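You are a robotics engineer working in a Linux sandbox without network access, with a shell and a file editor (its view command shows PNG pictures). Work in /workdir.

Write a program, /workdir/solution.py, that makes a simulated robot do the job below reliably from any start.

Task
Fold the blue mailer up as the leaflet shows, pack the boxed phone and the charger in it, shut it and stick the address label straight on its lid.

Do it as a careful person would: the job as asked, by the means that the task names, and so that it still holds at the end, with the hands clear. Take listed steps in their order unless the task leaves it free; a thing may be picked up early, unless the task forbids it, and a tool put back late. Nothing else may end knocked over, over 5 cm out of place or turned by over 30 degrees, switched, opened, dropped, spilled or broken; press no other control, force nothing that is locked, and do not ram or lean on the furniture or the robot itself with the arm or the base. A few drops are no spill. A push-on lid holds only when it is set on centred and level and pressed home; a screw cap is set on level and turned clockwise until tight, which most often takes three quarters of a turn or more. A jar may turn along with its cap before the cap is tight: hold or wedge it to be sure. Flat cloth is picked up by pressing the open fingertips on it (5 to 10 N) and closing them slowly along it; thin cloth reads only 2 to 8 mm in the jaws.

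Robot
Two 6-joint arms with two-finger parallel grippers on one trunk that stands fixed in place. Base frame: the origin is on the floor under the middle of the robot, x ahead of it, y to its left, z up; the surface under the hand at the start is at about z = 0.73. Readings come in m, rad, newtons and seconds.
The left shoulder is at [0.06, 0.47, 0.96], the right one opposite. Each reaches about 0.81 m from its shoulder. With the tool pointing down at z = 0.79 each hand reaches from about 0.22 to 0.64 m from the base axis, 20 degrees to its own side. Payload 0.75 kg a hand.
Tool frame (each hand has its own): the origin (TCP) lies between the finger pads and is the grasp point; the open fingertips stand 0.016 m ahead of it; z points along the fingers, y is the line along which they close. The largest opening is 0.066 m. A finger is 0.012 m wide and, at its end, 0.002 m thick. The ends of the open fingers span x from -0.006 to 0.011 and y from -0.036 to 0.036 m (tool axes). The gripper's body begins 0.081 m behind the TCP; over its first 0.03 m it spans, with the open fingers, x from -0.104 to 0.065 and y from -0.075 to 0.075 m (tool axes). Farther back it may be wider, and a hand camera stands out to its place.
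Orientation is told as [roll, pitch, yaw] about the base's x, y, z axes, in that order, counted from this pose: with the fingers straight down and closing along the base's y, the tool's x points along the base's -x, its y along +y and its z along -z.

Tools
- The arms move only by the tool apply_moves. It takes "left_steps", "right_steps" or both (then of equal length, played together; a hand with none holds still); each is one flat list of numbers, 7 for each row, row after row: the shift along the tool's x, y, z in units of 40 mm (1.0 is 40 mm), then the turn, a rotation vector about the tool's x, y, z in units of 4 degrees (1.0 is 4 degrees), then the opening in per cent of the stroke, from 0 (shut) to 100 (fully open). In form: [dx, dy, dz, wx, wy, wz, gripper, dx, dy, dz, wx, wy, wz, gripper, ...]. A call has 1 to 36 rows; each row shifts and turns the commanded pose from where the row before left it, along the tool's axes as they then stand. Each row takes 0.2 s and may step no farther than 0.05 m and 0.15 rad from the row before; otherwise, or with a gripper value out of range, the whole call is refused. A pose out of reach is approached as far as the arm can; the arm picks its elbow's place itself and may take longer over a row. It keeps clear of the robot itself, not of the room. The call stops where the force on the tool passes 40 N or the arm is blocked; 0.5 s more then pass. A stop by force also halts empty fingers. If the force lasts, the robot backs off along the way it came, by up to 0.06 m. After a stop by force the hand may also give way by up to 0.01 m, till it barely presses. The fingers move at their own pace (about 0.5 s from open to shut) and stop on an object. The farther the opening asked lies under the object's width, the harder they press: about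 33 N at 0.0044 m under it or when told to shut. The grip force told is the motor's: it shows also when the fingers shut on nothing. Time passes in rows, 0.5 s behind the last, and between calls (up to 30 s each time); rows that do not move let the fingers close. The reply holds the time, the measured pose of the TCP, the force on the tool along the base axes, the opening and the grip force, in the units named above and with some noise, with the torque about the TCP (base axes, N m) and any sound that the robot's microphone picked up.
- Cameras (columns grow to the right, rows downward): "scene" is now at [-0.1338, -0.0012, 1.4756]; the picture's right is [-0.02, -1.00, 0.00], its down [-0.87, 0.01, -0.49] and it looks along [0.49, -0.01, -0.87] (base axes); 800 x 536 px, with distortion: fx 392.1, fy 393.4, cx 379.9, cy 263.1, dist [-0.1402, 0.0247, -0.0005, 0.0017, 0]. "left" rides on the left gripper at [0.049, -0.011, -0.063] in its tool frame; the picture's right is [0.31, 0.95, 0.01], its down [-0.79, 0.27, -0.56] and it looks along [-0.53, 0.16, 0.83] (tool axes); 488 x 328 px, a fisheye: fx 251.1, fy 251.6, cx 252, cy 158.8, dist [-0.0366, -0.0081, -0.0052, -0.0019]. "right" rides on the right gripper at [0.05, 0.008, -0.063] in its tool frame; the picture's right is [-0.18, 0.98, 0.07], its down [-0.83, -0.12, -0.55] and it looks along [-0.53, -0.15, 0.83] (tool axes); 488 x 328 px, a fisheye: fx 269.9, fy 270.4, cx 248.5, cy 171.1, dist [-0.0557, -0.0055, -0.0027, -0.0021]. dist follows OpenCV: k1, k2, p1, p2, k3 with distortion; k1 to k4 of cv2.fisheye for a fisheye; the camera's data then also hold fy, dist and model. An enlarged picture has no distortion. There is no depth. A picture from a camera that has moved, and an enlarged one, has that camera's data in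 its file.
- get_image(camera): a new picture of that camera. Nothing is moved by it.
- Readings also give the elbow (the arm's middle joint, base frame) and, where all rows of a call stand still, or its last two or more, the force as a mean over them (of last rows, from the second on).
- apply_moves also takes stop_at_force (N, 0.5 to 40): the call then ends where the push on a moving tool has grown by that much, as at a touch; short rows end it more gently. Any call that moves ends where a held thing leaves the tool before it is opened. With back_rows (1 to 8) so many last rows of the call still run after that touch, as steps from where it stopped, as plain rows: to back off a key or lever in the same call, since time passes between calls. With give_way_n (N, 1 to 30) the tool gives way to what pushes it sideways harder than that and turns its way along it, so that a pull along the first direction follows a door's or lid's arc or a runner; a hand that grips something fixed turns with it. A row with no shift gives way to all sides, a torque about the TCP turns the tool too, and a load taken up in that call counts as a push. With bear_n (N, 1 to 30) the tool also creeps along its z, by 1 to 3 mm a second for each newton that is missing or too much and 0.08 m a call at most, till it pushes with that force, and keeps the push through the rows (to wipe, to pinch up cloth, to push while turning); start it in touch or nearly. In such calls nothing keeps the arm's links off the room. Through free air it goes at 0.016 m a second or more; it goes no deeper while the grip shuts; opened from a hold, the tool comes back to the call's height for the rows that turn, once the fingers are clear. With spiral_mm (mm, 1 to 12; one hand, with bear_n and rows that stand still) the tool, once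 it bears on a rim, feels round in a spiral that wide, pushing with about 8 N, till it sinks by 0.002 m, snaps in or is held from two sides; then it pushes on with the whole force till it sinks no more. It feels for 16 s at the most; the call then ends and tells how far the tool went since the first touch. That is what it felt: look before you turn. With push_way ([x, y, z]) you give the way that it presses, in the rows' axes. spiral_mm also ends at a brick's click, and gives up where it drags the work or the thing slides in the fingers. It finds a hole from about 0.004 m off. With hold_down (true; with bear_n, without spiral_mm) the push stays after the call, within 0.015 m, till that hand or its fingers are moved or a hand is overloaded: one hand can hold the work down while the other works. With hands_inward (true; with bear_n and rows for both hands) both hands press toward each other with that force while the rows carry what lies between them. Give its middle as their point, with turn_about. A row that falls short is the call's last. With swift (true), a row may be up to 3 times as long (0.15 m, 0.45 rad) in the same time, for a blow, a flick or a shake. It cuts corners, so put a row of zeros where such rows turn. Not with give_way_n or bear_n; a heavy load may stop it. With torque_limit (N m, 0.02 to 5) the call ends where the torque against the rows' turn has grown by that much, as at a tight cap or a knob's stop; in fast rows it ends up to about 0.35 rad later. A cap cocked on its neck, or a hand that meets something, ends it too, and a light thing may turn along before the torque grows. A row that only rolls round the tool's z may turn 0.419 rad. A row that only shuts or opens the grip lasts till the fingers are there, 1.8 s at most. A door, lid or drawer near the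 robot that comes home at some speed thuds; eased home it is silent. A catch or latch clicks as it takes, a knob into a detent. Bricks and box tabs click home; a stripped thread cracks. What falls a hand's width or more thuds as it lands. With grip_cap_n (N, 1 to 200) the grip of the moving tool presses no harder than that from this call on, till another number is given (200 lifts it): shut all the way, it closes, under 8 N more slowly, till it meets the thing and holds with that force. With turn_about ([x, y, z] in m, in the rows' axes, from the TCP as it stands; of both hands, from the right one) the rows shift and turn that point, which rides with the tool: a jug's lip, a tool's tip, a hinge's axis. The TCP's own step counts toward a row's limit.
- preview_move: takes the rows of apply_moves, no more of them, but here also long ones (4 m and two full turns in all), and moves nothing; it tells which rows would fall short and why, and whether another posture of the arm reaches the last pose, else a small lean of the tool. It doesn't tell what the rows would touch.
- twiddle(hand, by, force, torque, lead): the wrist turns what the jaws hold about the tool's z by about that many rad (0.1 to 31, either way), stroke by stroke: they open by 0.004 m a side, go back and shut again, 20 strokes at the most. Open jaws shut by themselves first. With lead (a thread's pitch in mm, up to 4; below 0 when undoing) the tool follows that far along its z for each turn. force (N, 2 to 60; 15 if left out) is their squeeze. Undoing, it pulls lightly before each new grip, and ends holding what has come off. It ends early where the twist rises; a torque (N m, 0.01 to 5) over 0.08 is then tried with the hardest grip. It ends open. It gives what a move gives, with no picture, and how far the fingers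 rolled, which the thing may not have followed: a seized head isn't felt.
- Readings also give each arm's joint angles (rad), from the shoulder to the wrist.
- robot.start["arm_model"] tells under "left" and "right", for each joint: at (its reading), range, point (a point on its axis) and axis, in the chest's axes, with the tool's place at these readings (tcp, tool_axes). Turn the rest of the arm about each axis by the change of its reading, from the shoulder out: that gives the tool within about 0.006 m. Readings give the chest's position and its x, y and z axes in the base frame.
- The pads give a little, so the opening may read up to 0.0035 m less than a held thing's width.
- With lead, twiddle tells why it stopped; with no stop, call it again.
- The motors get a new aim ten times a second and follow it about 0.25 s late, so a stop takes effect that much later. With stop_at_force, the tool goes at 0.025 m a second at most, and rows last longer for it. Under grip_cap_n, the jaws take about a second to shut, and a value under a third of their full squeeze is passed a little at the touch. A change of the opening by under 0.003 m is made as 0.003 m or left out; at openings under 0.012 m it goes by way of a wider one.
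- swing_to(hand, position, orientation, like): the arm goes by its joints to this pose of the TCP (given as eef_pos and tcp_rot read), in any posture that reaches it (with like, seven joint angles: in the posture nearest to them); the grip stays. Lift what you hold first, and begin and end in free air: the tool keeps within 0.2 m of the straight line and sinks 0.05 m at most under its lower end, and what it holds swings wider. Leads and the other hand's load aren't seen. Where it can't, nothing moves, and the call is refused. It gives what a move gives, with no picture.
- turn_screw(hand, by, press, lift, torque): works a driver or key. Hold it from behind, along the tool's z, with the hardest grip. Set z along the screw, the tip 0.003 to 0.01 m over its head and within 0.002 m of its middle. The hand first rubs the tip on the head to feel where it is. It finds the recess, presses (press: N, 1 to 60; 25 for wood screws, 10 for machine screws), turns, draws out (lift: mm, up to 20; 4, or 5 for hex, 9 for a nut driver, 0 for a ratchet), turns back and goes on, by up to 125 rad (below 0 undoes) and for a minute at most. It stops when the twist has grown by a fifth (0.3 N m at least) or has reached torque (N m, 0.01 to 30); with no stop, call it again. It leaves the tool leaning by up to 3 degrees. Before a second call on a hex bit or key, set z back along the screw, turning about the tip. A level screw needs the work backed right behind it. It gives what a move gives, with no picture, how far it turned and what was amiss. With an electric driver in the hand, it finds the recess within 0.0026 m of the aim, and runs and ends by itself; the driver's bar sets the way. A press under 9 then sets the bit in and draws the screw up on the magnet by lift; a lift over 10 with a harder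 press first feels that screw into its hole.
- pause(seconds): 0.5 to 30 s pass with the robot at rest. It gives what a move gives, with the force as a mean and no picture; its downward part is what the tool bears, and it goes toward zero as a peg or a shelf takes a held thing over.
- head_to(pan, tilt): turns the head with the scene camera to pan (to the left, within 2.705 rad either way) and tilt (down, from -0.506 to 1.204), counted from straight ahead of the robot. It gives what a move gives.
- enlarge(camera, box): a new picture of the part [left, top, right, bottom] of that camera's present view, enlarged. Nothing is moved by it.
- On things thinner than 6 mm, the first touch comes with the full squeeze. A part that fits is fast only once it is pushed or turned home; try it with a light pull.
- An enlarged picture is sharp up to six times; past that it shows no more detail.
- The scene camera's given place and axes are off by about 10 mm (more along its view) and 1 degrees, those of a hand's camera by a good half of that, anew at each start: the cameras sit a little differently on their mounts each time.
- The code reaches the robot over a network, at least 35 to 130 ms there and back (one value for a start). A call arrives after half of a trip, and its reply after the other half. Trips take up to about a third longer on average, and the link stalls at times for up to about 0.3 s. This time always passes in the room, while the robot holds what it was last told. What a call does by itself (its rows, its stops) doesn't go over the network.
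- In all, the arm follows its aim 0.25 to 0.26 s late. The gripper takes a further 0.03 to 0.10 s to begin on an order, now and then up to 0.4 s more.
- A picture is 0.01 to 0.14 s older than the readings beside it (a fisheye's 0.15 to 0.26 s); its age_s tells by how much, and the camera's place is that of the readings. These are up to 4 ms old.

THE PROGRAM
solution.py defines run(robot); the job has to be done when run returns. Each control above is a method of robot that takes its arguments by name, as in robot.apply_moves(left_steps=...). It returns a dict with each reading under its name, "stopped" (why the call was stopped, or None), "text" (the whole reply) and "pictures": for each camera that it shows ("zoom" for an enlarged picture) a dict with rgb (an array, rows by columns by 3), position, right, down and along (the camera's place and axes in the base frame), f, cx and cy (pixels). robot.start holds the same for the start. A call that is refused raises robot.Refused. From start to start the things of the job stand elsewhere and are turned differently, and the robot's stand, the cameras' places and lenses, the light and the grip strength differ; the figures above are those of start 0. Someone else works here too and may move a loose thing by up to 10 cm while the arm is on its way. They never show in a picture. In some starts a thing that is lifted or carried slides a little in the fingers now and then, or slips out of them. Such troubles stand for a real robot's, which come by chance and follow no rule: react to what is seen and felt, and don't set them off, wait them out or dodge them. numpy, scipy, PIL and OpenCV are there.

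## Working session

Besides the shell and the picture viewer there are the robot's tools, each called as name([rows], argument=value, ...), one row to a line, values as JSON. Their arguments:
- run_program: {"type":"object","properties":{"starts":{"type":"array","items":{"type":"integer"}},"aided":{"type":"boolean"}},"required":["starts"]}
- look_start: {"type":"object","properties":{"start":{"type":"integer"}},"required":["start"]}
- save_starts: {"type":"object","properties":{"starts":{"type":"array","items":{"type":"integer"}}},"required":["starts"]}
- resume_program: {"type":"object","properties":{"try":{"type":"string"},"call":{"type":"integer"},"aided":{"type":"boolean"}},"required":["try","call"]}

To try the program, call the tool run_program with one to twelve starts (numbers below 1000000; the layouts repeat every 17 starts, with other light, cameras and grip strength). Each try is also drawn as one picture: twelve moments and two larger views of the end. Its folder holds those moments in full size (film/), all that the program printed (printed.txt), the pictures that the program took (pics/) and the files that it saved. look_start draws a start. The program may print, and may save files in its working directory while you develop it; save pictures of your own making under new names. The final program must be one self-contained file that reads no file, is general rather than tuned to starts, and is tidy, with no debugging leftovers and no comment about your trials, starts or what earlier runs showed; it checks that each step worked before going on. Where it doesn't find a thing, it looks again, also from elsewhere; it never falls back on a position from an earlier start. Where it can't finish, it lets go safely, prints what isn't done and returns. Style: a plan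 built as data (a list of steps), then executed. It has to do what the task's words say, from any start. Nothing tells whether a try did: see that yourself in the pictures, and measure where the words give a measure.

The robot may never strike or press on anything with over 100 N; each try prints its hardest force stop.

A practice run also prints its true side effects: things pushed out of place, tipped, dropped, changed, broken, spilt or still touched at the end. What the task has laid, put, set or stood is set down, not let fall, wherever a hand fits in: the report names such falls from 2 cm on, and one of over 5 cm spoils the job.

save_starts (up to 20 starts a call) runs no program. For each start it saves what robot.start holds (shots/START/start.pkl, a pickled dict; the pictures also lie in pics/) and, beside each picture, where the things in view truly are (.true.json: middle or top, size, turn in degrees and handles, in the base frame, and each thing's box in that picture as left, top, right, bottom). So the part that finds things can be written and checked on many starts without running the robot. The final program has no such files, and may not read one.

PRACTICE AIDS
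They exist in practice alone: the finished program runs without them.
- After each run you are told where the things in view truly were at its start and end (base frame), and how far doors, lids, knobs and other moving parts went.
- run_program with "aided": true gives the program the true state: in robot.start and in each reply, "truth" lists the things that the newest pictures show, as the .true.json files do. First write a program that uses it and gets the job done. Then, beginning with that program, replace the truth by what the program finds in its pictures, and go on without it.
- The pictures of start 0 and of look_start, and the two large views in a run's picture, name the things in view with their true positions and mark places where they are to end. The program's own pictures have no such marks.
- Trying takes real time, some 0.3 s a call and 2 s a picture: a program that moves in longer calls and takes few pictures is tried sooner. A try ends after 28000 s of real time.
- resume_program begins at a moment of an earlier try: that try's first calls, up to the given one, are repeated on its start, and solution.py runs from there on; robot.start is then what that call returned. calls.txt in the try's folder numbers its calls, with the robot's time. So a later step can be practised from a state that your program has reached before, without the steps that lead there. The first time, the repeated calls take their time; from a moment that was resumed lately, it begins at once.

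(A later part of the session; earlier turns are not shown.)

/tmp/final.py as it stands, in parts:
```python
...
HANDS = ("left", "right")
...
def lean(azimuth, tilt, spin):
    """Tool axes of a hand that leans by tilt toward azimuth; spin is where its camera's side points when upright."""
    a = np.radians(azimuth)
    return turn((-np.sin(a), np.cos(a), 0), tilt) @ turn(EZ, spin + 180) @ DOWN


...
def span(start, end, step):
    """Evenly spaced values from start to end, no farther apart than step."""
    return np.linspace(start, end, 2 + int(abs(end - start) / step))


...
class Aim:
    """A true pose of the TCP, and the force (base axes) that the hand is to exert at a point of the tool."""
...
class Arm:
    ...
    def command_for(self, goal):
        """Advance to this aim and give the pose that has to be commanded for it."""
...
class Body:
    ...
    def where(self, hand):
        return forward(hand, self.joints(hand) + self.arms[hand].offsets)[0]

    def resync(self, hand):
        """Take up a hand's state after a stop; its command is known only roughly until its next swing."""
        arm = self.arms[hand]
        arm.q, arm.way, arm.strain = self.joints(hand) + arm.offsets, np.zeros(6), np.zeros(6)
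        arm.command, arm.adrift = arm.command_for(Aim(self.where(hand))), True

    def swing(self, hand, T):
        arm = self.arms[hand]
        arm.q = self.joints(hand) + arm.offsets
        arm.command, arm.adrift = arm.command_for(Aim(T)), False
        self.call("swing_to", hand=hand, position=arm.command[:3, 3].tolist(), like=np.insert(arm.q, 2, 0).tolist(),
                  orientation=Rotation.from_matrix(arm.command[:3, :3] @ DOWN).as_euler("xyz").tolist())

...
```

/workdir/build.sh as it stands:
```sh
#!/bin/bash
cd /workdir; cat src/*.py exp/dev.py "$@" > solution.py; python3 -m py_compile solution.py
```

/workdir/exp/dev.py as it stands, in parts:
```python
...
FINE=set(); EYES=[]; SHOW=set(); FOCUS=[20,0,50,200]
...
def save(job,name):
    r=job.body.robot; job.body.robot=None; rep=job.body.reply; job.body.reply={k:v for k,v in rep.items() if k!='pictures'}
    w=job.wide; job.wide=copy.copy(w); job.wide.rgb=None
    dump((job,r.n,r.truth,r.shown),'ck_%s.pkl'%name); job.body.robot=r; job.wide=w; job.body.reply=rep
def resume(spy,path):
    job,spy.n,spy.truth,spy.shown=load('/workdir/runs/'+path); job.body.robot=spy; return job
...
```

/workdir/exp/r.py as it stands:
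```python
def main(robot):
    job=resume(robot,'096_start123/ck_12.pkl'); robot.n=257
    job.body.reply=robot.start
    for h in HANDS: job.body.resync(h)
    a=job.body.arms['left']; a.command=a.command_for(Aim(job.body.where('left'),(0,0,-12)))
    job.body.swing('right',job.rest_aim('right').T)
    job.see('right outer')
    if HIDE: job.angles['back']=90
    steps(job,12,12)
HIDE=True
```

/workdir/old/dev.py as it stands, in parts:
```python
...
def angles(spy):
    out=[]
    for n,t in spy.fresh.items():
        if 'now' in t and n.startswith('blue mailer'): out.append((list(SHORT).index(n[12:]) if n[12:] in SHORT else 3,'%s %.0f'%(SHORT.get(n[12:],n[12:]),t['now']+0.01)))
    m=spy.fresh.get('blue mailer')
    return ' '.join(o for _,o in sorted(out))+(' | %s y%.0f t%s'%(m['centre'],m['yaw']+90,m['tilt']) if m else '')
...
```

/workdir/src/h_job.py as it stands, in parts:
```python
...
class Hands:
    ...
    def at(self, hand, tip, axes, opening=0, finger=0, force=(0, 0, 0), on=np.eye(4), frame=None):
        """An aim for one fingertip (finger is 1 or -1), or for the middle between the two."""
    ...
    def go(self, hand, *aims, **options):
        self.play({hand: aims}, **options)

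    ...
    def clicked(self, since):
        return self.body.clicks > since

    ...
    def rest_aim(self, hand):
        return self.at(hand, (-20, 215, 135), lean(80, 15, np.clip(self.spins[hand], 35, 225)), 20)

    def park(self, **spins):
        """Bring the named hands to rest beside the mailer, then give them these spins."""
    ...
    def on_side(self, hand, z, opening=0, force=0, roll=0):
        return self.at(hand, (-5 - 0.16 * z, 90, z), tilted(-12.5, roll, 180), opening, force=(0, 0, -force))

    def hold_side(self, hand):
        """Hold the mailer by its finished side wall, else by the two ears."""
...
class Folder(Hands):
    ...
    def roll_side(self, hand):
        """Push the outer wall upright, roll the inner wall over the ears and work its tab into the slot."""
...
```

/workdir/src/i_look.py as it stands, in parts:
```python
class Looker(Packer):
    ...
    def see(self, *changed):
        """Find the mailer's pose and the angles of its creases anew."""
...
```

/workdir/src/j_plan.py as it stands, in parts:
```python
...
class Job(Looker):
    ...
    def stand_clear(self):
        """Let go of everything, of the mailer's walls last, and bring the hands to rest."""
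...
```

```bash
cd /workdir && grep -v "park |$" runs/102_start123/out.txt | cut -c1-160 | head -90
```

```text
#259 SEE t731 m0.001 box(373 40 y-9.6) err(8 5 -0.3) F85/85 B94/93 lbe96/91 ro40 |  F85 B93 box(365 36 727 y-9 t0) ch(541 249 734 y-103 t0)
STEP 12 roll and lock the right side wall call 259 t 731
#260 roll_side R[-19 -183 33] e[1 -1 -1] F[-2 -2 2] g0.0 | rfe88 ro40
#262 roll_side R[-10 -83 20] e[-1 -2 -1] F[2 8 -1] g14.7 | rfe91 rbe91 ro91 rt65 ri113
#263 roll_side R[-10 -93 5] e[-3 -3 -6] F[-2 -4 3] g23.7 | rt62 ri115
#264 roll_side R[-9 -92 8] e[-2 -2 -4] F[-1 -1 -4] g8.4 | lfe90 ri118 box(366 34 729 y-9 t1)
#265 roll_side R[-12 -91 4] e[-5 -1 -12] F[4 13 6] g8.4 | box(364 36 727 y-10 t0)
#266 roll_side R[-13 -91 4] e[-5 -1 -12] F[3 13 6] g8.4 |
#267 roll_side R[-13 -91 4] e[-5 -1 -12] F[4 14 6] g8.4 |
#268 roll_side R[-13 -91 4] e[-5 -1 -12] F[4 13 6] g8.4 | lfe91
#269 release R[-6 -86 21] e[0 4 5] F[-1 0 -2] g24.4 | rt54 ri110
#270 release R[-19 -89 87] e[2 1 2] F[-1 -1 -3] g24.4 | L-37 ro87 rt48 ri92
#271 roll_side R[-9 -89 66] e[1 0 -1] F[-1 0 2] g2.1 | ro86 ri81
#272 bear R[-8 -89 65] e[2 0 1] F[1 0 18] g1.9 | rt58 ri71
#273 roll_side R[-8 -88 82] e[2 1 2] F[0 -1 -4] g2.1 | ro52 rt35
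roll and lock the right side wall: the tab hasn't clicked home
#274 release R[-6 -89 84] e[2 1 4] F[-1 -1 -3] g16.2 |
#275 release R[-17 -95 151] e[1 0 2] F[0 -1 -3] g16.2 |
#276 release L[1 89 3] e[-1 1 0] F[-1 0 -2] g16.0 | B78
#277 release L[-29 89 65] e[0 1 0] F[3 -3 -3] g16.0 |
#280 SEE t778 m0.000 box(372 41 y-9.7) err(8 4 0.2) B78/78 lbe92 ro52/52 ri103/106 rw-1/8 | 
#282 clamp_ears L[8 91 9] e[-2 2 -1] F[-3 3 3] g38.2 |
#283 clamp_ears L[9 92 3] e[-2 2 -1] F[-4 2 17] g39.9 |
#285 pinch_wing R[128 -149 134] e[0 1 1] F[-4 -3 1] g42.8 |
#286 pinch_wing R[115 -109 101] e[1 -1 1] F[-4 -4 2] g42.8 |
#287 pinch_wing R[109 -109 109] e[1 -1 0] F[5 5 -4] g1.9 | B76 rw23
#288 clamp_ears R[94 -111 114] e[2 -1 0] F[5 5 -4] g1.9 | B85 L-34 rw10
#289 clamp_ears L[9 93 3] e[-1 3 -1] F[-6 2 17] g8.4 | lbe87
#290 clamp_ears L[10 91 3] e[-1 1 -1] F[-2 1 15] g2.1 | lfe88
#291 release R[92 -112 113] e[1 -1 1] F[4 3 -3] g19.7 |
#292 release R[109 -167 150] e[-1 1 1] F[4 3 -2] g19.7 |
#294 park | box(366 36 727 y-10 t0)
#295 roll_side R[-13 -130 31] e[1 -1 -2] F[-2 -4 2] g61.3 | ri73
#296 roll_side R[-9 -83 17] e[-1 -1 -4] F[1 7 -1] g14.5 | ro90 rt56 ri120
#297 roll_side R[-9 -92 7] e[-2 -2 -4] F[-1 -2 2] g23.7 | rbe90 ri118
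#298 roll_side R[-8 -91 9] e[-1 -1 -3] F[1 2 -6] g8.2 | rt59 ri121 box(367 35 729 y-9 t1)
#299 roll_side R[-10 -91 5] e[-3 -1 -11] F[4 15 7] g8.2 | rfe90 rt68 ri112 box(366 36 727 y-10 t0)
#300 roll_side R[-12 -91 4] e[-4 -1 -12] F[4 15 6] g8.4 | rt73 ri107
#301 roll_side R[-12 -91 4] e[-4 -1 -12] F[3 13 7] g8.4 | box(364 35 727 y-10 t0)
#302 roll_side R[-12 -91 4] e[-5 -1 -12] F[2 13 8] g8.4 | rt72 ri109
#303 release R[-4 -86 21] e[2 4 4] F[0 0 -3] g24.4 | ro89 rt59 ri104
#304 release R[-19 -89 87] e[2 1 3] F[0 -1 -2] g24.4 | ro52 rt41 ri72
#305 roll_side R[-10 -90 66] e[0 -1 -1] F[1 2 1] g1.5 | ri75
#306 bear R[-10 -90 63] e[0 -1 -1] F[-1 1 18] g1.5 | rfe91 rt43 ri78
#307 bear R[-11 -90 63] e[-1 -1 1] F[-2 -2 18] g1.3 |
#308 roll_side R[-9 -89 82] e[1 0 2] F[0 -1 -3] g1.5 | rt41 ri72
roll and lock the right side wall: the tab hasn't clicked home
#309 release R[-8 -90 83] e[0 -1 3] F[-1 -1 -4] g15.3 |
#310 release R[-17 -96 152] e[1 0 2] F[0 -1 -3] g15.3 |
#311 release L[9 90 3] e[0 0 0] F[0 -1 -2] g16.0 | B78 box(367 35 727 y-9 t0)
#312 release L[-21 89 66] e[1 0 0] F[4 -3 -3] g16.0 |
#314 SEE t870 m0.000 box(375 40 y-8.5) err(8 5 -0.0) rfe88/93 ro52/52 ri110/113 rw-1/9 | 
#316 clamp_ears L[10 91 8] e[0 1 -2] F[-3 3 2] g40.9 |
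#317 clamp_ears L[10 92 3] e[-1 3 -1] F[-4 2 18] g40.7 |
#319 pinch_wing R[125 -151 137] e[0 -1 1] F[-3 -2 1] g44.3 |
#320 pinch_wing R[115 -108 103] e[2 0 1] F[-4 -4 1] g44.3 |
#321 pinch_wing R[107 -108 111] e[2 0 1] F[6 4 -3] g1.9 | L-36 rw22
#322 clamp_ears R[92 -110 117] e[2 0 2] F[6 5 -4] g1.9 | B87 L-34 rw9
#323 clamp_ears L[9 93 3] e[-2 4 -1] F[-5 3 17] g7.8 | lbe86
#324 clamp_ears L[9 91 3] e[-2 1 -1] F[-2 0 15] g2.1 |
#325 release R[90 -111 115] e[1 0 2] F[3 2 -2] g19.7 |
#326 release R[107 -168 152] e[0 0 1] F[5 2 -2] g19.7 |
#329 roll_side R[-12 -131 32] e[2 -2 -1] F[-2 -4 2] g61.5 | box(369 34 727 y-8 t0)
#330 roll_side R[-8 -85 17] e[0 -3 -3] F[2 7 -2] g14.5 | rfe90 ro90 rt63 ri115
#331 roll_side R[-9 -93 7] e[-2 -3 -4] F[-1 -2 2] g24.6 | ri113
#332 roll_side R[-8 -92 10] e[-2 -2 -2] F[-1 -3 -4] g8.2 | ri117
#333 roll_side R[-10 -92 5] e[-2 -2 -11] F[5 13 7] g8.2 | rt69 ri111
#334 roll_side R[-11 -92 4] e[-3 -2 -12] F[4 15 6] g8.2 | rt75 ri105
#335 roll_side R[-11 -92 4] e[-4 -2 -12] F[3 11 7] g8.2 | rt77 ri103
#336 roll_side R[-12 -92 4] e[-4 -2 -12] F[4 12 8] g8.2 |
#337 release R[-4 -87 22] e[1 3 5] F[0 2 -2] g24.1 | rt75
#338 release R[-20 -91 87] e[1 -1 2] F[0 -1 -4] g24.1 |
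#339 roll_side R[-10 -90 67] e[0 -2 0] F[1 2 2] g1.9 | ri105
   TEXT 340 heard: click
#340 bear R[-10 -89 62] e[0 -1 -2] F[0 1 19] g1.5 | F88 rt95 ri86
#341 roll_side R[-8 -90 83] e[2 -1 3] F[0 0 -3] g1.9 |
#343 SEE t953 m0.000 box(376 38 y-8.5) err(8 5 -0.0) F89/88 B89/88 ro88 ri180 rw-1/9 | 
END 13 call 343 t 954
```

```bash
cd /workdir && ./ed <<'EOF'
sub('h','''        for _ in range(4):
            caught = self.clicked(clicks)
            self.go(hand, *[self.on_side(hand, 16, 0, 20, roll) for roll in (-10, -10, -10, 0)], step=3)
''','''        for press in range(5):
            caught = self.clicked(clicks)
            if press and not caught:  # The fingers slide down the wall as they press.
                self.go(hand, *[self.on_side(hand, 14, opening) for opening in (14, 14, 14, 0)], step=3, rest=3)
            self.go(hand, *[self.on_side(hand, 16, 0, 20, roll) for roll in (-10, -10, -10, 0)], step=3)
''')
EOF
./build.sh exp/truth.py exp/r.py
```

```text
(no output)
```

resume_program(try="095_start123", call=257, aided=true)

```text
start 123: the program ran to its end; ended at 1344 s after 230 calls; force stops 0; side effects: none; picture: runs/103_start123/film.png
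truly, at the start (base frame, m): blue mailer middle [0.355, -0.042, 0.727], turned -88.0 degrees; boxed phone middle [0.532, 0.398, 0.734], turned 56.0 degrees; blue mailer inside top [0.359, -0.042, 0.728], turned -88.0 degrees; charger middle [0.443, 0.217, 0.734], turned -104.0 degrees; address label middle [0.49, -0.326, 0.801], turned -93.0 degrees; blue mailer right outer wall middle [0.36, -0.165, 0.727], turned to -0.0 degrees (shut 90.0, open 0.0); blue mailer right front ear middle [0.28, -0.158, 0.727], turned to -0.0 degrees (shut 90.0, open 0.0); blue mailer right wall top middle [0.361, -0.198, 0.727], turned to -0.0 degrees (shut 90.0, open 0.0); blue mailer front wall middle [0.275, -0.045, 0.727], turned to 0.0 degrees (shut 90.0, open 0.0); blue mailer right inner wall middle [0.363, -0.23, 0.727], turned to -0.0 degrees (shut 90.0, open 0.0); blue mailer right back ear middle [0.439, -0.151, 0.727], turned to 0.0 degrees (shut 90.0, open 0.0); blue mailer back wall middle [0.436, -0.039, 0.727], turned to -0.0 degrees (shut 90.0, open 0.0); blue mailer left inner wall middle [0.348, 0.146, 0.727], turned to -0.0 degrees (shut 90.0, open 0.0); blue mailer left wall top middle [0.349, 0.114, 0.727], turned to -0.0 degrees (shut 90.0, open 0.0); blue mailer right lid wing middle [0.52, -0.139, 0.727], turned to 0.0 degrees (shut 90.0, open 0.0); blue mailer left front ear middle [0.271, 0.067, 0.727], turned to -0.0 degrees (shut 90.0, open 0.0)
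truly, at the end (base frame, m): blue mailer middle [0.38, 0.041, 0.727], turned -99.0 degrees; boxed phone middle [0.532, 0.398, 0.734], turned 56.0 degrees; blue mailer inside top [0.384, 0.04, 0.728], turned -99.0 degrees; charger middle [0.541, 0.249, 0.734], turned -103.0 degrees; address label middle [0.49, -0.326, 0.801], turned -93.0 degrees; blue mailer right wall top middle [0.361, -0.089, 0.776], turned to 37.4 degrees (shut 90.0, open 0.0); blue mailer right inner wall middle [0.365, -0.062, 0.789], turned to 72.7 degrees (shut 90.0, open 0.0); blue mailer left inner wall middle [0.409, 0.226, 0.727], turned to -0.0 degrees (shut 90.0, open 0.0); blue mailer left wall top middle [0.404, 0.195, 0.727], turned to 0.1 degrees (shut 90.0, open 0.0); blue mailer right outer wall middle [0.363, -0.07, 0.75], turned to 50.1 degrees (shut 90.0, open 0.0); blue mailer left front ear middle [0.363, 0.135, 0.757], turned to 87.9 degrees (shut 90.0, open 0.0); blue mailer left lid wing middle [0.495, 0.128, 0.819], turned to 2.1 degrees (shut 90.0, open 0.0); blue mailer left outer wall middle [0.399, 0.162, 0.727], turned to 0.0 degrees (shut 90.0, open 0.0); blue mailer right front ear middle [0.336, -0.042, 0.757], turned to 92.9 degrees (shut 90.0, open 0.0); blue mailer left back ear middle [0.429, 0.125, 0.759], turned to 87.3 degrees (shut 90.0, open 0.0); blue mailer right lid wing middle [0.462, -0.076, 0.821], turned to 8.7 degrees (shut 90.0, open 0.0)
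truly, parts that move: blue mailer right outer wall turns from 90 (shut) to 0 (open) degrees: -0 at the start, -0 to 90.5 on the way, 50.1 at the end; blue mailer right front ear turns from 90 (shut) to 0 (open) degrees: -0 at the start, -0 to 92.9 on the way, 92.9 at the end; blue mailer right wall top turns from 90 (shut) to 0 (open) degrees: -0 at the start, -0 to 66.4 on the way, 37.4 at the end; blue mailer front wall turns from 90 (shut) to 0 (open) degrees: 0 at the start, 0 to 89.9 on the way, 86 at the end; blue mailer right inner wall turns from 90 (shut) to 0 (open) degrees: -0 at the start, -0 to 121.6 on the way, 72.7 at the end; blue mailer right back ear turns from 90 (shut) to 0 (open) degrees: 0 at the start, 0 to 94 on the way, 89.1 at the end; blue mailer back wall turns from 90 (shut) to 0 (open) degrees: -0 at the start, -0 to 92.7 on the way, 78.1 at the end; blue mailer left inner wall turns from 90 (shut) to 0 (open) degrees: -0 at the start, -0 to -0 on the way, -0 at the end
```

```bash
cd /workdir && grep -v "park |$\|clamp_ears\|pinch_wing" runs/103_start123/out.txt | cut -c1-160 | head -90
```

```text
#259 SEE t731 m0.001 box(373 40 y-9.6) err(8 5 -0.3) F85/85 B94/93 lbe96/91 ro40 |  F85 B93 box(365 36 727 y-9 t0) ch(541 249 734 y-103 t0)
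STEP 12 roll and lock the right side wall call 259 t 731
#260 roll_side R[-19 -183 33] e[1 -1 -1] F[-2 -2 2] g0.0 | rfe88 ro40
#262 roll_side R[-10 -83 19] e[-1 -2 -2] F[1 8 -1] g14.3 | lfe93 lbe93 rfe90 rbe90 ro90 rt65 ri115 box(366 38 727 y-9 t0)
#263 roll_side R[-9 -91 6] e[-2 -1 -5] F[-2 -4 1] g24.4 | rt61
#264 roll_side R[-9 -91 9] e[-2 -1 -3] F[0 1 -5] g8.4 | lfe90 lbe90 ri119 box(366 35 729 y-9 t1)
#265 roll_side R[-12 -90 4] e[-5 0 -12] F[5 16 6] g8.4 | box(364 36 727 y-10 t0)
#266 roll_side R[-6 -87 16] e[1 3 2] F[1 3 -1] g8.0 | lfe93 lbe93 rt58 ri121 box(366 39 727 y-10 t0)
#267 roll_side R[-6 -87 15] e[2 3 -1] F[5 12 14] g8.2 | rt60 ri120
#268 roll_side R[-6 -86 18] e[1 4 4] F[0 0 0] g8.0 | rt59 ri121
#269 roll_side R[-6 -87 15] e[2 3 -1] F[6 14 12] g8.2 | rt60 ri119
#270 roll_side R[-5 -85 18] e[2 5 4] F[0 3 -1] g8.0 | rt58 ri121
#271 roll_side R[-5 -86 17] e[2 4 1] F[6 13 13] g8.2 | rt60 ri120
#272 roll_side R[-5 -85 18] e[2 5 4] F[-1 -2 0] g8.0 |
#273 roll_side R[-6 -86 16] e[2 4 0] F[6 14 13] g8.2 |
#274 release R[-4 -85 20] e[2 5 3] F[0 0 -3] g24.1 | rt56 ri113
#275 release R[-20 -89 87] e[1 1 2] F[0 -1 -3] g23.9 | L-37 rfe89 ro52 rt35 ri72
#276 roll_side R[-10 -89 65] e[0 0 -2] F[2 2 2] g2.3 | ro50 rt37 ri80
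#277 bear R[-10 -90 62] e[0 -1 -2] F[-1 0 18] g2.5 | ri83
#278 bear R[-10 -89 62] e[0 0 0] F[-3 -5 20] g2.5 | rfe91
#279 roll_side R[-10 -88 82] e[0 0 2] F[-1 -1 -2] g2.3 | rt35 ri72
roll and lock the right side wall: the tab hasn't clicked home
#280 release R[-8 -89 83] e[0 0 3] F[0 -1 -3] g16.4 |
#281 release R[-18 -95 150] e[0 1 1] F[0 -1 -3] g16.4 |
#282 release L[3 91 3] e[1 3 1] F[1 0 -1] g15.8 | B78
#283 release L[-28 89 66] e[1 1 0] F[3 -3 -3] g15.8 |
#286 SEE t793 m0.000 box(372 44 y-10.2) err(8 4 -0.0) B78/78 ro50/50 ri104/107 rw-1/8 | 
#297 release R[91 -111 113] e[0 0 0] F[3 2 -3] g19.7 |
#298 release R[109 -168 151] e[-1 0 2] F[5 3 -2] g19.7 |
#301 roll_side R[-12 -131 31] e[2 -1 0] F[-2 -3 2] g62.6 |
#302 roll_side R[-10 -83 16] e[-1 -1 -4] F[2 8 -1] g14.7 | ro90 rt56 ri120 box(366 39 727 y-10 t0)
#303 roll_side R[-9 -92 6] e[-3 -2 -5] F[-1 -2 2] g23.7 |
#304 roll_side R[-9 -91 9] e[-2 -1 -3] F[-1 2 -4] g8.2 | rt59 ri121 box(366 38 729 y-10 t1)
#305 roll_side R[-10 -91 4] e[-2 -1 -12] F[6 16 5] g8.4 | rt60 ri120 box(366 39 727 y-10 t0)
#306 roll_side R[-5 -89 16] e[2 1 2] F[-1 -5 0] g8.0 | rt58 ri121
#307 roll_side R[-5 -90 14] e[3 0 -2] F[6 11 13] g8.2 | rt61 ri119
#308 roll_side R[-5 -89 17] e[2 1 3] F[-1 -3 0] g8.2 | rt58 ri121 box(368 40 727 y-10 t0)
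#309 roll_side R[-5 -89 15] e[3 1 -1] F[6 9 14] g8.2 | rt61 ri119
#310 roll_side R[-5 -88 16] e[2 2 2] F[0 -2 -1] g8.2 | rt58 ri121
#311 roll_side R[-5 -88 14] e[3 2 -2] F[6 12 12] g8.2 | rt61 ri119
#312 roll_side R[-3 -87 19] e[4 3 5] F[2 -1 -1] g8.2 | rt58 ri121 box(370 42 727 y-9 t0)
#313 roll_side R[-4 -88 18] e[4 2 2] F[5 10 16] g8.2 | rt61 ri119
#314 release R[-2 -86 19] e[3 4 3] F[0 1 -3] g24.1 | rfe89 rt54 ri114
#315 release R[-20 -89 88] e[0 1 3] F[-1 -1 -3] g24.1 | ro52 rt35 ri73
#316 roll_side R[-11 -90 64] e[-1 -1 -3] F[0 1 2] g2.9 | ro50 rt37 ri82
#317 bear R[-11 -90 62] e[-1 -1 -2] F[-1 0 18] g2.9 | ri83
#318 bear R[-11 -90 62] e[-1 -1 0] F[-3 -5 19] g2.9 |
#319 roll_side R[-9 -87 83] e[1 1 3] F[-1 -1 -3] g2.9 | rfe91 rt35 ri73
roll and lock the right side wall: the tab hasn't clicked home
#320 release R[-8 -88 84] e[1 1 4] F[-1 -1 -3] g16.8 |
#321 release R[-17 -94 153] e[1 1 4] F[1 2 -2] g16.8 |
#322 release L[11 90 4] e[3 1 1] F[0 0 -3] g16.0 | B78 box(372 40 727 y-8 t0)
#323 release L[-22 89 66] e[0 -1 -1] F[3 -3 -3] g16.0 |
#325 SEE t898 m0.000 box(379 44 y-8.3) err(7 4 0.0) lfe90/87 lbe89/87 ro49/50 ri105/107 rw-1/9 | 
#336 release R[91 -111 113] e[1 -1 0] F[3 1 -3] g19.7 |
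#337 release R[109 -168 151] e[0 0 1] F[5 3 -2] g19.7 |
#340 roll_side R[-12 -132 31] e[2 -1 -1] F[-2 -3 2] g61.9 |
#341 roll_side R[-9 -83 16] e[-1 -1 -4] F[1 5 -2] g14.7 | ro90 rt55 ri121 box(374 39 727 y-8 t0)
#342 roll_side R[-7 -90 8] e[-1 0 -3] F[0 0 3] g23.9 | rfe90 ri117
#343 roll_side R[-6 -90 11] e[1 0 -1] F[0 0 0] g8.2 | rt58 ri122
#344 roll_side R[-7 -91 8] e[1 -1 -8] F[7 13 9] g8.2 | rt61 ri119
#345 roll_side R[-4 -89 18] e[4 1 4] F[-1 -2 -1] g8.0 | rt58 ri121
#346 roll_side R[-4 -90 16] e[4 0 0] F[7 9 15] g8.2 | rt61 ri119
#347 roll_side R[-4 -89 16] e[3 1 2] F[0 -3 0] g8.2 | rt58 ri121 box(376 41 727 y-7 t0)
#348 roll_side R[-4 -90 15] e[3 0 -1] F[7 10 14] g8.2 | rt61 ri119
#349 roll_side R[-3 -89 17] e[4 1 3] F[1 0 1] g8.4 |
#350 roll_side R[-4 -89 15] e[4 1 -1] F[6 9 14] g8.2 |
#351 roll_side R[-4 -88 17] e[3 2 3] F[0 -2 -1] g8.2 | rt58 ri121
#352 roll_side R[-4 -88 15] e[3 2 -1] F[5 8 15] g8.2 | rt61 ri119
#353 release R[-3 -85 22] e[3 5 6] F[3 5 -2] g24.1 | rt53 ri112
#354 release R[-21 -90 87] e[-1 0 2] F[0 -2 -3] g24.1 | ro52 rt35 ri73
#355 roll_side R[-9 -89 66] e[1 0 -1] F[1 1 3] g1.9 | ro50 rt37 ri80
#356 bear R[-10 -90 62] e[0 -1 -2] F[0 -2 18] g2.1 | ri83
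#357 roll_side R[-8 -88 82] e[2 0 2] F[-1 -1 -3] g1.9 | rt35 ri73
roll and lock the right side wall: the tab hasn't clicked home
#358 release R[-5 -87 87] e[3 3 7] F[1 2 -2] g16.0 |
#359 release R[-17 -94 151] e[1 1 2] F[0 -1 -3] g16.0 |
#360 release L[11 92 4] e[2 2 0] F[-1 0 -3] g16.0 | B78
#361 release L[-21 89 65] e[1 -1 -1] F[3 -3 -3] g16.0 |
#363 SEE t1007 m0.000 box(385 45 y-6.9) err(7 4 0.1) ro50/50 ri105/108 rw-1/9 | 
#365 hold_front L[-52 52 21] e[0 0 -1] F[-3 3 1] g25.0 |
#366 hold_front L[-52 51 22] e[0 -1 0] F[0 -1 15] g1.9 | F90
#367 carry L[-54 49 22] e[7 7 0] F[0 8 18] g1.9 | B77 box(375 39 727 y-7 t0)
#368 release L[-52 53 21] e[0 -1 0] F[0 0 -3] g23.9 | F86 box(365 32 727 y-9 t0)
#369 release L[-51 76 87] e[1 0 -1] F[3 -4 -1] g23.9 |
#371 SEE t1030 m0.000 box(373 36 y-9.3) err(8 4 0.2) rw-1/9 | 
#382 release R[90 -110 115] e[0 1 1] F[3 1 -2] g19.7 |
#383 release R[107 -167 151] e[0 0 1] F[5 3 -2] g19.7 |
#386 roll_side R[-12 -131 30] e[2 -1 -1] F[-3 -4 2] g62.2 |
#387 roll_side R[-8 -83 18] e[0 -1 -3] F[2 8 -3] g14.3 | ro90 rt55 ri121 box(367 31 727 y-9 t0)
```

```bash
cd /workdir
./ed <<'EOF'
sub('h','''step=3, rest=3)
            self.go(hand, *[self.on_side(hand, 16, 0, 20, roll) for roll in (-10''','''step=3, rest=3)
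                self.go(hand, *[self.on_side(hand, 16, 0, 20, roll) for roll in (0, 3, 6, 9, 6, 3, 0)], step=3)
            self.go(hand, *[self.on_side(hand, 16, 0, 20, roll) for roll in (-10''')
EOF
cat > exp/r.py <<'EOF'
def main(robot):
    job=resume(robot,'096_start123/ck_12.pkl'); robot.n=257
    job.body.reply=robot.start
    for h in HANDS: job.body.resync(h)
    a=job.body.arms['left']; a.command=a.command_for(Aim(job.body.where('left'),(0,0,-12)))
    job.body.swing('right',job.rest_aim('right').T)
    job.see('right outer')
    job.angles['back']=90
    for k in range(2):
        try:
            job.hold_side('left'); job.park(right=180); save(job,'r%d'%k); print('CK',k,robot.n)
            job.roll_side('right'); return
        except Trouble as t:
            print(t); job.stand_clear(); job.see('right outer','right inner')
EOF
./build.sh exp/truth.py exp/r.py
```

```text
(no output)
```

resume_program(try="095_start123", call=257, aided=true)

```text
start 123: the program ran to its end; ended at 927 s after 77 calls; force stops 0; side effects: none; picture: runs/104_start123/film.png
truly, at the start (base frame, m): blue mailer middle [0.355, -0.042, 0.727], turned -88.0 degrees; boxed phone middle [0.532, 0.398, 0.734], turned 56.0 degrees; blue mailer inside top [0.359, -0.042, 0.728], turned -88.0 degrees; charger middle [0.443, 0.217, 0.734], turned -104.0 degrees; address label middle [0.49, -0.326, 0.801], turned -93.0 degrees; blue mailer right outer wall middle [0.36, -0.165, 0.727], turned to -0.0 degrees (shut 90.0, open 0.0); blue mailer right front ear middle [0.28, -0.158, 0.727], turned to -0.0 degrees (shut 90.0, open 0.0); blue mailer right wall top middle [0.361, -0.198, 0.727], turned to -0.0 degrees (shut 90.0, open 0.0); blue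 mailer front wall middle [0.275, -0.045, 0.727], turned to 0.0 degrees (shut 90.0, open 0.0); blue mailer right inner wall middle [0.363, -0.23, 0.727], turned to -0.0 degrees (shut 90.0, open 0.0); blue mailer right back ear middle [0.439, -0.151, 0.727], turned to 0.0 degrees (shut 90.0, open 0.0); blue mailer back wall middle [0.436, -0.039, 0.727], turned to -0.0 degrees (shut 90.0, open 0.0); blue mailer left inner wall middle [0.348, 0.146, 0.727], turned to -0.0 degrees (shut 90.0, open 0.0); blue mailer left wall top middle [0.349, 0.114, 0.727], turned to -0.0 degrees (shut 90.0, open 0.0); blue mailer right lid wing middle [0.52, -0.139, 0.727], turned to 0.0 degrees (shut 90.0, open 0.0); blue mailer left front ear middle [0.271, 0.067, 0.727], turned to -0.0 degrees (shut 90.0, open 0.0)
truly, at the end (base frame, m): blue mailer middle [0.365, 0.04, 0.727], turned -100.0 degrees; boxed phone middle [0.532, 0.398, 0.734], turned 56.0 degrees; blue mailer inside top [0.369, 0.039, 0.728], turned -100.0 degrees; charger middle [0.541, 0.249, 0.734], turned -103.0 degrees; address label middle [0.49, -0.326, 0.801], turned -93.0 degrees; blue mailer right wall top middle [0.343, -0.088, 0.777], turned to 37.0 degrees (shut 90.0, open 0.0); blue mailer right inner wall middle [0.348, -0.062, 0.79], turned to 72.0 degrees (shut 90.0, open 0.0); blue mailer left inner wall middle [0.398, 0.225, 0.728], turned to -0.0 degrees (shut 90.0, open 0.0); blue mailer left wall top middle [0.393, 0.193, 0.728], turned to 0.2 degrees (shut 90.0, open 0.0); blue mailer right outer wall middle [0.346, -0.07, 0.75], turned to 51.2 degrees (shut 90.0, open 0.0); blue mailer left front ear middle [0.35, 0.134, 0.757], turned to 89.1 degrees (shut 90.0, open 0.0); blue mailer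 right lid wing middle [0.445, -0.079, 0.821], turned to 9.1 degrees (shut 90.0, open 0.0); blue mailer left lid wing middle [0.482, 0.124, 0.819], turned to 2.2 degrees (shut 90.0, open 0.0); blue mailer left outer wall middle [0.387, 0.161, 0.727], turned to 0.8 degrees (shut 90.0, open 0.0); blue mailer right front ear middle [0.319, -0.042, 0.757], turned to 92.7 degrees (shut 90.0, open 0.0); blue mailer left back ear middle [0.416, 0.122, 0.759], turned to 89.9 degrees (shut 90.0, open 0.0)
truly, parts that move: blue mailer right outer wall turns from 90 (shut) to 0 (open) degrees: -0 at the start, -0 to 90.5 on the way, 51.2 at the end; blue mailer right front ear turns from 90 (shut) to 0 (open) degrees: -0 at the start, -0 to 93.5 on the way, 92.7 at the end; blue mailer right wall top turns from 90 (shut) to 0 (open) degrees: -0 at the start, -0 to 65.5 on the way, 37 at the end; blue mailer front wall turns from 90 (shut) to 0 (open) degrees: 0 at the start, 0 to 85.6 on the way, 85.6 at the end; blue mailer right inner wall turns from 90 (shut) to 0 (open) degrees: -0 at the start, -0 to 120.9 on the way, 72 at the end; blue mailer right back ear turns from 90 (shut) to 0 (open) degrees: 0 at the start, 0 to 93.9 on the way, 89.2 at the end; blue mailer back wall turns from 90 (shut) to 0 (open) degrees: -0 at the start, -0 to 92.7 on the way, 78.1 at the end; blue mailer left inner wall turns from 90 (shut) to 0 (open) degrees: -0 at the start, -0 to -0 on the way, -0 at the end
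```

```bash
cd /workdir && grep -v "park |$\|clamp_ears\|pinch_wing\|release" runs/104_start123/out.txt | cut -c1-130 | head -70
```

```text
#259 SEE t731 m0.001 box(373 40 y-9.6) err(8 5 -0.3) F85/85 B94/93 lbe96/91 ro40 |  F85 B93 box(365 36 727 y-9 t0) ch(541 249 734 
CK 0 259
#260 roll_side R[-19 -183 33] e[1 -1 -1] F[-2 -3 2] g0.0 | rfe88 ro40
#262 roll_side R[-10 -84 18] e[-2 -2 -2] F[2 8 -2] g14.9 | lbe92 rfe91 rbe91 ro91 rt65 ri114
#263 roll_side R[-10 -93 6] e[-3 -3 -5] F[-2 -4 2] g23.9 | rt62
#264 roll_side R[-9 -92 8] e[-2 -2 -4] F[-1 -1 -4] g8.4 | lfe90 lbe90 ri118 box(365 34 729 y-9 t1)
#265 roll_side R[-12 -91 4] e[-5 -1 -12] F[3 13 5] g8.4 | box(364 36 727 y-10 t0)
#266 roll_side R[-6 -87 16] e[1 3 2] F[-1 -1 0] g8.0 | lfe94 lbe93 rt59 ri121 box(365 38 727 y-10 t0)
#267 roll_side R[-6 -88 15] e[1 2 -1] F[2 1 16] g8.2 | rt61 ri119
#268 roll_side R[-6 -88 13] e[2 2 -3] F[5 12 12] g8.2 |
#269 roll_side R[-5 -86 16] e[2 4 2] F[1 2 0] g8.0 |
#270 roll_side R[-6 -89 15] e[1 1 -1] F[2 1 16] g8.2 |
#271 roll_side R[-6 -89 13] e[1 1 -3] F[7 12 12] g8.2 | rt62
#272 roll_side R[-5 -86 17] e[2 4 3] F[-1 0 1] g8.0 | rt59 ri120 box(365 40 727 y-10 t0)
#273 roll_side R[-6 -87 16] e[2 3 0] F[3 1 17] g8.2 | rt61 ri119
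#274 roll_side R[-6 -87 14] e[2 3 -2] F[5 11 15] g8.2 |
#275 roll_side R[-6 -86 17] e[2 4 3] F[-2 -4 0] g8.0 |
#276 roll_side R[-6 -88 15] e[1 2 -1] F[3 3 15] g8.2 |
#277 roll_side R[-6 -88 13] e[2 2 -3] F[8 12 11] g8.2 |
#280 roll_side R[-11 -89 66] e[-1 0 -1] F[0 1 3] g1.5 | ro50 rt37 ri80
#281 bear R[-12 -87 62] e[-2 1 -2] F[0 4 19] g1.5 | rfe93 ri82
#282 roll_side R[-10 -87 81] e[0 2 1] F[-1 -2 -3] g1.5 | rt35 ri72
the tab hasn't clicked home
#289 SEE t801 m0.000 box(371 43 y-10.4) err(7 5 -0.2) B78/78 lbe93 rfe88/94 ro51/51 ri103/107 rw-1/8 | 
CK 1 304
#305 roll_side R[-13 -130 32] e[1 0 -1] F[-2 -4 2] g62.2 |
#306 roll_side R[-9 -83 18] e[0 -1 -3] F[1 9 -2] g12.6 | rfe90 ro90 rt56 ri121 box(364 39 727 y-10 t0)
#307 roll_side R[-9 -91 9] e[-2 -1 -2] F[-1 -1 2] g24.6 | ri117
#308 roll_side R[-8 -90 10] e[-1 0 -2] F[0 1 -2] g8.2 | rt59 ri121
#309 roll_side R[-9 -91 7] e[-2 -1 -9] F[6 15 6] g8.2 | rt62 ri118
#310 roll_side R[-5 -89 16] e[3 1 2] F[1 2 0] g8.4 | rt60
#311 roll_side R[-6 -90 14] e[2 0 -2] F[2 2 15] g8.2 | rt63
#312 roll_side R[-6 -90 12] e[2 0 -4] F[7 12 10] g8.2 | rt65 ri115
#313 roll_side R[-4 -88 16] e[3 2 2] F[1 2 0] g8.6 | rt60 ri119 box(366 40 727 y-10 t0)
#314 roll_side R[-8 -90 11] e[0 0 -5] F[1 3 12] g8.2 | rt63 ri117 box(364 38 727 y-10 t0)
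#315 roll_side R[-8 -90 9] e[0 0 -7] F[5 12 10] g8.2 | rt66 ri114
#316 roll_side R[-5 -88 18] e[2 2 4] F[0 -1 0] g8.2 | rt60 ri120 box(365 40 728 y-10 t0)
#317 roll_side R[-5 -89 16] e[2 1 0] F[1 0 18] g8.2 | rt62 ri118
#318 roll_side R[-5 -89 14] e[3 1 -2] F[5 11 13] g8.2 | rt64 ri116
#319 roll_side R[-5 -88 16] e[2 2 2] F[1 2 0] g8.2 | rt60 ri120
#320 roll_side R[-5 -89 15] e[2 1 -1] F[2 2 14] g8.2 | rt62 ri118
#321 roll_side R[-5 -89 13] e[2 1 -3] F[5 12 13] g8.2 | rt64 ri116
#324 roll_side R[-10 -90 65] e[0 -2 -2] F[-1 -1 2] g2.9 | rt39 ri79
#325 bear R[-10 -90 62] e[0 -2 -2] F[0 2 17] g2.9 | rfe91 ri81
#326 bear R[-10 -90 62] e[0 -1 0] F[-1 1 19] g2.9 |
#327 roll_side R[-9 -90 83] e[1 -1 3] F[-1 -1 -2] g2.9 | rfe93 rt37 ri72
the tab hasn't clicked home
#334 SEE t926 m0.000 box(373 45 y-10.0) err(8 5 0.2) lfe92/89 rfe89/93 ro51/51 ri105/109 rw-1/9 | 
```

```bash
cd /workdir && ./ed <<'EOF'
sub('h','''        for press in range(5):
            caught = self.clicked(clicks)
            if press and not caught:  # The fingers slide down the wall as they press.
                self.go(hand, *[self.on_side(hand, 14, opening) for opening in (14, 14, 14, 0)], step=3, rest=3)
                self.go(hand, *[self.on_side(hand, 16, 0, 20, roll) for roll in (0, 3, 6, 9, 6, 3, 0)], step=3)
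''','''        for _ in range(4):
            caught = self.clicked(clicks)
''')
sub('h','''        def rolling(angle):
''','''        def on_ridge(z, force=0):
            return self.at(hand, (-14, 95, z), lean(86, 50, 180), 17, 1, (0, -4, -force))

        def rolling(angle):
''')
sub('h','''        self.go(hand, *map(raising, span(outer, 85, 12)), *map(rolling, span(roll + 25, 175, 13)), step=6)
''','''        way = list(map(raising, span(outer, 85, 12)))
        if raising is straddling:  # Its top crease has to be bent farther first.
            way += [on_ridge(57), on_ridge(50), *[on_ridge(48, 20)] * 2, on_ridge(50), on_ridge(55), way[-1]]
        self.go(hand, *way, *map(rolling, span(roll + 25, 175, 13)), step=6)
''')
sub('h','''self.angles["back"] > 92:''','''self.angles["back"] > 91.5:''')
EOF
cat > exp/r.py <<'EOF'
def main(robot):
    job=resume(robot,'104_start123/ck_r1.pkl')
    FOCUS[:]=[0,-80,40,130]
    FINE.add('roll_side'); EYES.append('right')
    job.roll_side('right')
EOF
./build.sh exp/truth.py exp/r.py; sed -n 303,306p runs/104_start123/calls.txt
```

```text
303 849.6 s apply_moves
304 850.4 s swing_to
305 853.5 s apply_moves
306 858.3 s apply_moves
```

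resume_program(try="104_start123", call=304, aided=true)

```text
start 123: the program ran to its end; ended at 914 s after 127 calls; force stops 0; side effects: post box is still touched; post box left back ear is still touched; post box right inner is still touched; post box left side is still touched; picture: runs/105_start123/film.png
truly, at the start (base frame, m): blue mailer middle [0.355, -0.042, 0.727], turned -88.0 degrees; boxed phone middle [0.532, 0.398, 0.734], turned 56.0 degrees; blue mailer inside top [0.359, -0.042, 0.728], turned -88.0 degrees; charger middle [0.443, 0.217, 0.734], turned -104.0 degrees; address label middle [0.49, -0.326, 0.801], turned -93.0 degrees; blue mailer right outer wall middle [0.36, -0.165, 0.727], turned to -0.0 degrees (shut 90.0, open 0.0); blue mailer right front ear middle [0.28, -0.158, 0.727], turned to -0.0 degrees (shut 90.0, open 0.0); blue mailer right wall top middle [0.361, -0.198, 0.727], turned to -0.0 degrees (shut 90.0, open 0.0); blue mailer front wall middle [0.275, -0.045, 0.727], turned to 0.0 degrees (shut 90.0, open 0.0); blue mailer right inner wall middle [0.363, -0.23, 0.727], turned to -0.0 degrees (shut 90.0, open 0.0); blue mailer right back ear middle [0.439, -0.151, 0.727], turned to 0.0 degrees (shut 90.0, open 0.0); blue mailer back wall middle [0.436, -0.039, 0.727], turned to -0.0 degrees (shut 90.0, open 0.0); blue mailer left inner wall middle [0.348, 0.146, 0.727], turned to -0.0 degrees (shut 90.0, open 0.0); blue mailer left wall top middle [0.349, 0.114, 0.727], turned to -0.0 degrees (shut 90.0, open 0.0); blue mailer right lid wing middle [0.52, -0.139, 0.727], turned to 0.0 degrees (shut 90.0, open 0.0); blue mailer left front ear middle [0.271, 0.067, 0.727], turned to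 -0.0 degrees (shut 90.0, open 0.0)
truly, at the end (base frame, m): blue mailer middle [0.368, 0.037, 0.727], turned -98.0 degrees; boxed phone middle [0.532, 0.398, 0.734], turned 56.0 degrees; blue mailer inside top [0.372, 0.037, 0.728], turned -98.0 degrees; charger middle [0.541, 0.249, 0.734], turned -103.0 degrees; address label middle [0.49, -0.326, 0.801], turned -93.0 degrees; blue mailer left back ear middle [0.412, 0.123, 0.756], turned to 87.8 degrees (shut 90.0, open 0.0); blue mailer left outer wall middle [0.386, 0.159, 0.727], turned to 0.4 degrees (shut 90.0, open 0.0); blue mailer right inner wall middle [0.353, -0.066, 0.792], turned to 72.3 degrees (shut 90.0, open 0.0); blue mailer left front ear middle [0.349, 0.132, 0.758], turned to 88.2 degrees (shut 90.0, open 0.0); blue mailer right wall top middle [0.349, -0.092, 0.777], turned to 31.0 degrees (shut 90.0, open 0.0); blue mailer right front ear middle [0.323, -0.045, 0.758], turned to 94.2 degrees (shut 90.0, open 0.0); blue mailer left wall top middle [0.391, 0.192, 0.727], turned to 0.2 degrees (shut 90.0, open 0.0); blue mailer right outer wall middle [0.352, -0.073, 0.75], turned to 51.6 degrees (shut 90.0, open 0.0); blue mailer right back ear middle [0.386, -0.056, 0.756], turned to 89.5 degrees (shut 90.0, open 0.0); blue mailer left inner wall middle [0.396, 0.223, 0.728], turned to -0.0 degrees (shut 90.0, open 0.0); blue mailer back wall middle [0.421, 0.03, 0.757], turned to 86.4 degrees (shut 90.0, open 0.0)
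truly, parts that move: blue mailer right outer wall turns from 90 (shut) to 0 (open) degrees: -0 at the start, -0 to 91.1 on the way, 51.6 at the end; blue mailer right front ear turns from 90 (shut) to 0 (open) degrees: -0 at the start, -0 to 115.3 on the way, 94.2 at the end; blue mailer right wall top turns from 90 (shut) to 0 (open) degrees: -0 at the start, -0 to 75.3 on the way, 31 at the end; blue mailer front wall turns from 90 (shut) to 0 (open) degrees: 0 at the start, 0 to 89.1 on the way, 82.6 at the end; blue mailer right inner wall turns from 90 (shut) to 0 (open) degrees: -0 at the start, -0 to 120.9 on the way, 72.3 at the end; blue mailer right back ear turns from 90 (shut) to 0 (open) degrees: 0 at the start, 0 to 109.6 on the way, 89.5 at the end; blue mailer back wall turns from 90 (shut) to 0 (open) degrees: -0 at the start, -0 to 92.7 on the way, 86.4 at the end; blue mailer left inner wall turns from 90 (shut) to 0 (open) degrees: -0 at the start, -0 to -0 on the way, -0 at the end
```

```bash
cd /workdir && grep -v "park |$\|clamp_ears\|pinch_wing\|release" runs/105_start123/out.txt | cut -c1-130 | head -60
```

```text
#307 _trace R[-12 -179 81] e[-1 0 -1] F[0 2 2] g62.2 |
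#310 _trace R[-13 -130 32] e[1 -1 -1] F[-1 -3 2] g62.2 |
#313 _trace R[-12 -123 42] e[2 1 5] F[1 -1 -3] g62.2 | ro56
#316 _trace R[-12 -114 47] e[2 2 5] F[-1 -1 -3] g58.2 | ro66 box(364 38 727 y-10 t0)
#319 _trace R[-14 -107 48] e[0 1 2] F[-3 -5 2] g52.5 | ro75
#322 _trace R[-14 -98 50] e[0 1 2] F[-3 -6 3] g49.6 | ro85
#325 _trace R[-16 -94 57] e[-2 1 0] F[0 0 1] g16.8 | rbe93 ro90
#328 _trace R[-15 -94 52] e[-1 1 2] F[-3 -4 5] g17.2 | rt39 ri75
#331 _trace R[-15 -95 46] e[-1 0 -2] F[0 3 19] g18.5 | rfe89 rbe89 ro88 rt75 ri79
#334 _trace R[-15 -95 46] e[-1 0 -2] F[0 3 19] g18.5 |
   STOP 335 stopped in row 4 (right hand): the held thing left the tool; the commanded pose is now the measured one
#337 _trace R[-13 -93 56] e[1 2 6] F[-1 -1 0] g16.8 | rfe97 rbe97 rt41 ri72 box(366 40 727 y-10 t0)
#340 _trace R[-17 -93 54] e[-3 2 -1] F[1 0 -2] g16.8 |
#343 _trace R[-19 -99 42] e[-5 0 -6] F[-2 -6 1] g47.9 | lbe91 ro80
#346 _trace R[-17 -54 45] e[-5 5 4] F[-4 -3 15] g37.6 | F89 lfe90 rfe115 rbe110 ro91 rt16 ri109
   STOP 347 stopped in row 1 (right hand): the held thing left the tool; the commanded pose is now the measured one
#350 _trace R[-13 -67 23] e[-2 -6 -10] F[-1 2 2] g34.7 | F87 lbe89 rfe89 rbe89 ro88 rt49
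#353 _trace R[-11 -71 15] e[-1 -5 -11] F[0 3 2] g29.0 | rt52 ri112
#356 _trace R[-8 -79 13] e[1 -5 -10] F[1 8 -2] g22.1 | lfe88 lbe87 rt55 ri116 box(369 37 727 y-8 t0)
#359 _trace R[-8 -86 13] e[0 -4 -8] F[3 8 -3] g14.3 | ro90 ri121
#362 _trace R[-7 -91 19] e[1 -1 -1] F[2 6 -4] g24.4 | lfe85 lbe85 ri112 box(371 35 727 y-6 t0)
#365 _trace R[-8 -91 7] e[-1 -1 -4] F[-1 -2 7] g24.4 | ri115
#368 _trace R[-8 -93 7] e[-1 -3 -5] F[0 2 -5] g8.6 | F84 rt59 ri121
#371 _trace R[-14 -90 10] e[-7 0 -6] F[-5 -14 17] g10.7 | lfe88 lbe90 lo2 box(370 41 730 y-9 t2)
#374 _trace R[-15 -89 9] e[-7 1 -7] F[-4 -9 16] g11.3 |
#377 _trace R[-15 -89 8] e[-8 1 -8] F[-5 -6 15] g11.5 | box(369 41 728 y-9 t1)
#380 _trace R[-16 -91 4] e[-9 -1 -12] F[1 12 10] g8.2 | lbe88 box(367 37 727 y-9 t0)
#383 _trace R[-16 -92 5] e[-9 -2 -11] F[-6 -13 16] g12.8 | box(368 39 727 y-9 t0)
#386 _trace R[-16 -92 5] e[-9 -2 -11] F[-7 -13 17] g12.8 |
#389 _trace R[-16 -92 5] e[-9 -2 -11] F[-6 -13 16] g12.8 |
#392 _trace R[-16 -90 4] e[-9 0 -12] F[1 13 9] g8.2 |
#395 _trace R[-17 -93 5] e[-9 -3 -11] F[-6 -13 15] g13.0 |
#398 _trace R[-17 -92 5] e[-9 -2 -11] F[-6 -12 16] g13.0 |
#401 _trace R[-17 -92 5] e[-9 -2 -11] F[-6 -11 16] g13.0 |
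#404 _trace R[-16 -90 4] e[-8 0 -12] F[2 13 9] g8.2 |
#407 _trace R[-16 -93 5] e[-9 -3 -11] F[-6 -12 16] g13.0 |
#410 _trace R[-16 -93 5] e[-9 -3 -11] F[-5 -11 16] g13.0 |
#413 _trace R[-16 -93 5] e[-9 -3 -11] F[-6 -12 17] g12.8 |
#416 _trace R[-16 -90 4] e[-8 0 -12] F[2 13 10] g8.2 |
#421 _trace R[-10 -90 77] e[0 -2 -3] F[1 4 -2] g10.5 | ro50 ri74
#424 _trace R[-10 -91 64] e[0 -3 -3] F[0 2 3] g2.9 | rt36 ri84
#425 bear R[-10 -89 64] e[0 -1 0] F[-1 0 20] g2.9 | rfe93
#428 _trace R[-8 -87 66] e[2 2 2] F[-1 -2 -2] g2.9 | ro52 ri82
#431 _trace R[-9 -90 79] e[1 -1 -1] F[-1 0 -3] g2.9 | rt31 ri72
Traceback (most recent call last):
  File "solution.py", line 2263, in run
    try: main(Spy(robot))
         ~~~~^^^^^^^^^^^^
  File "solution.py", line 2302, in main
    job.roll_side('right')
    ~~~~~~~~~~~~~^^^^^^^^^
  File "solution.py", line 1483, in roll_side
    raise Trouble("the tab hasn't clicked home")
<run_path>.Trouble: the tab hasn't clicked home
```

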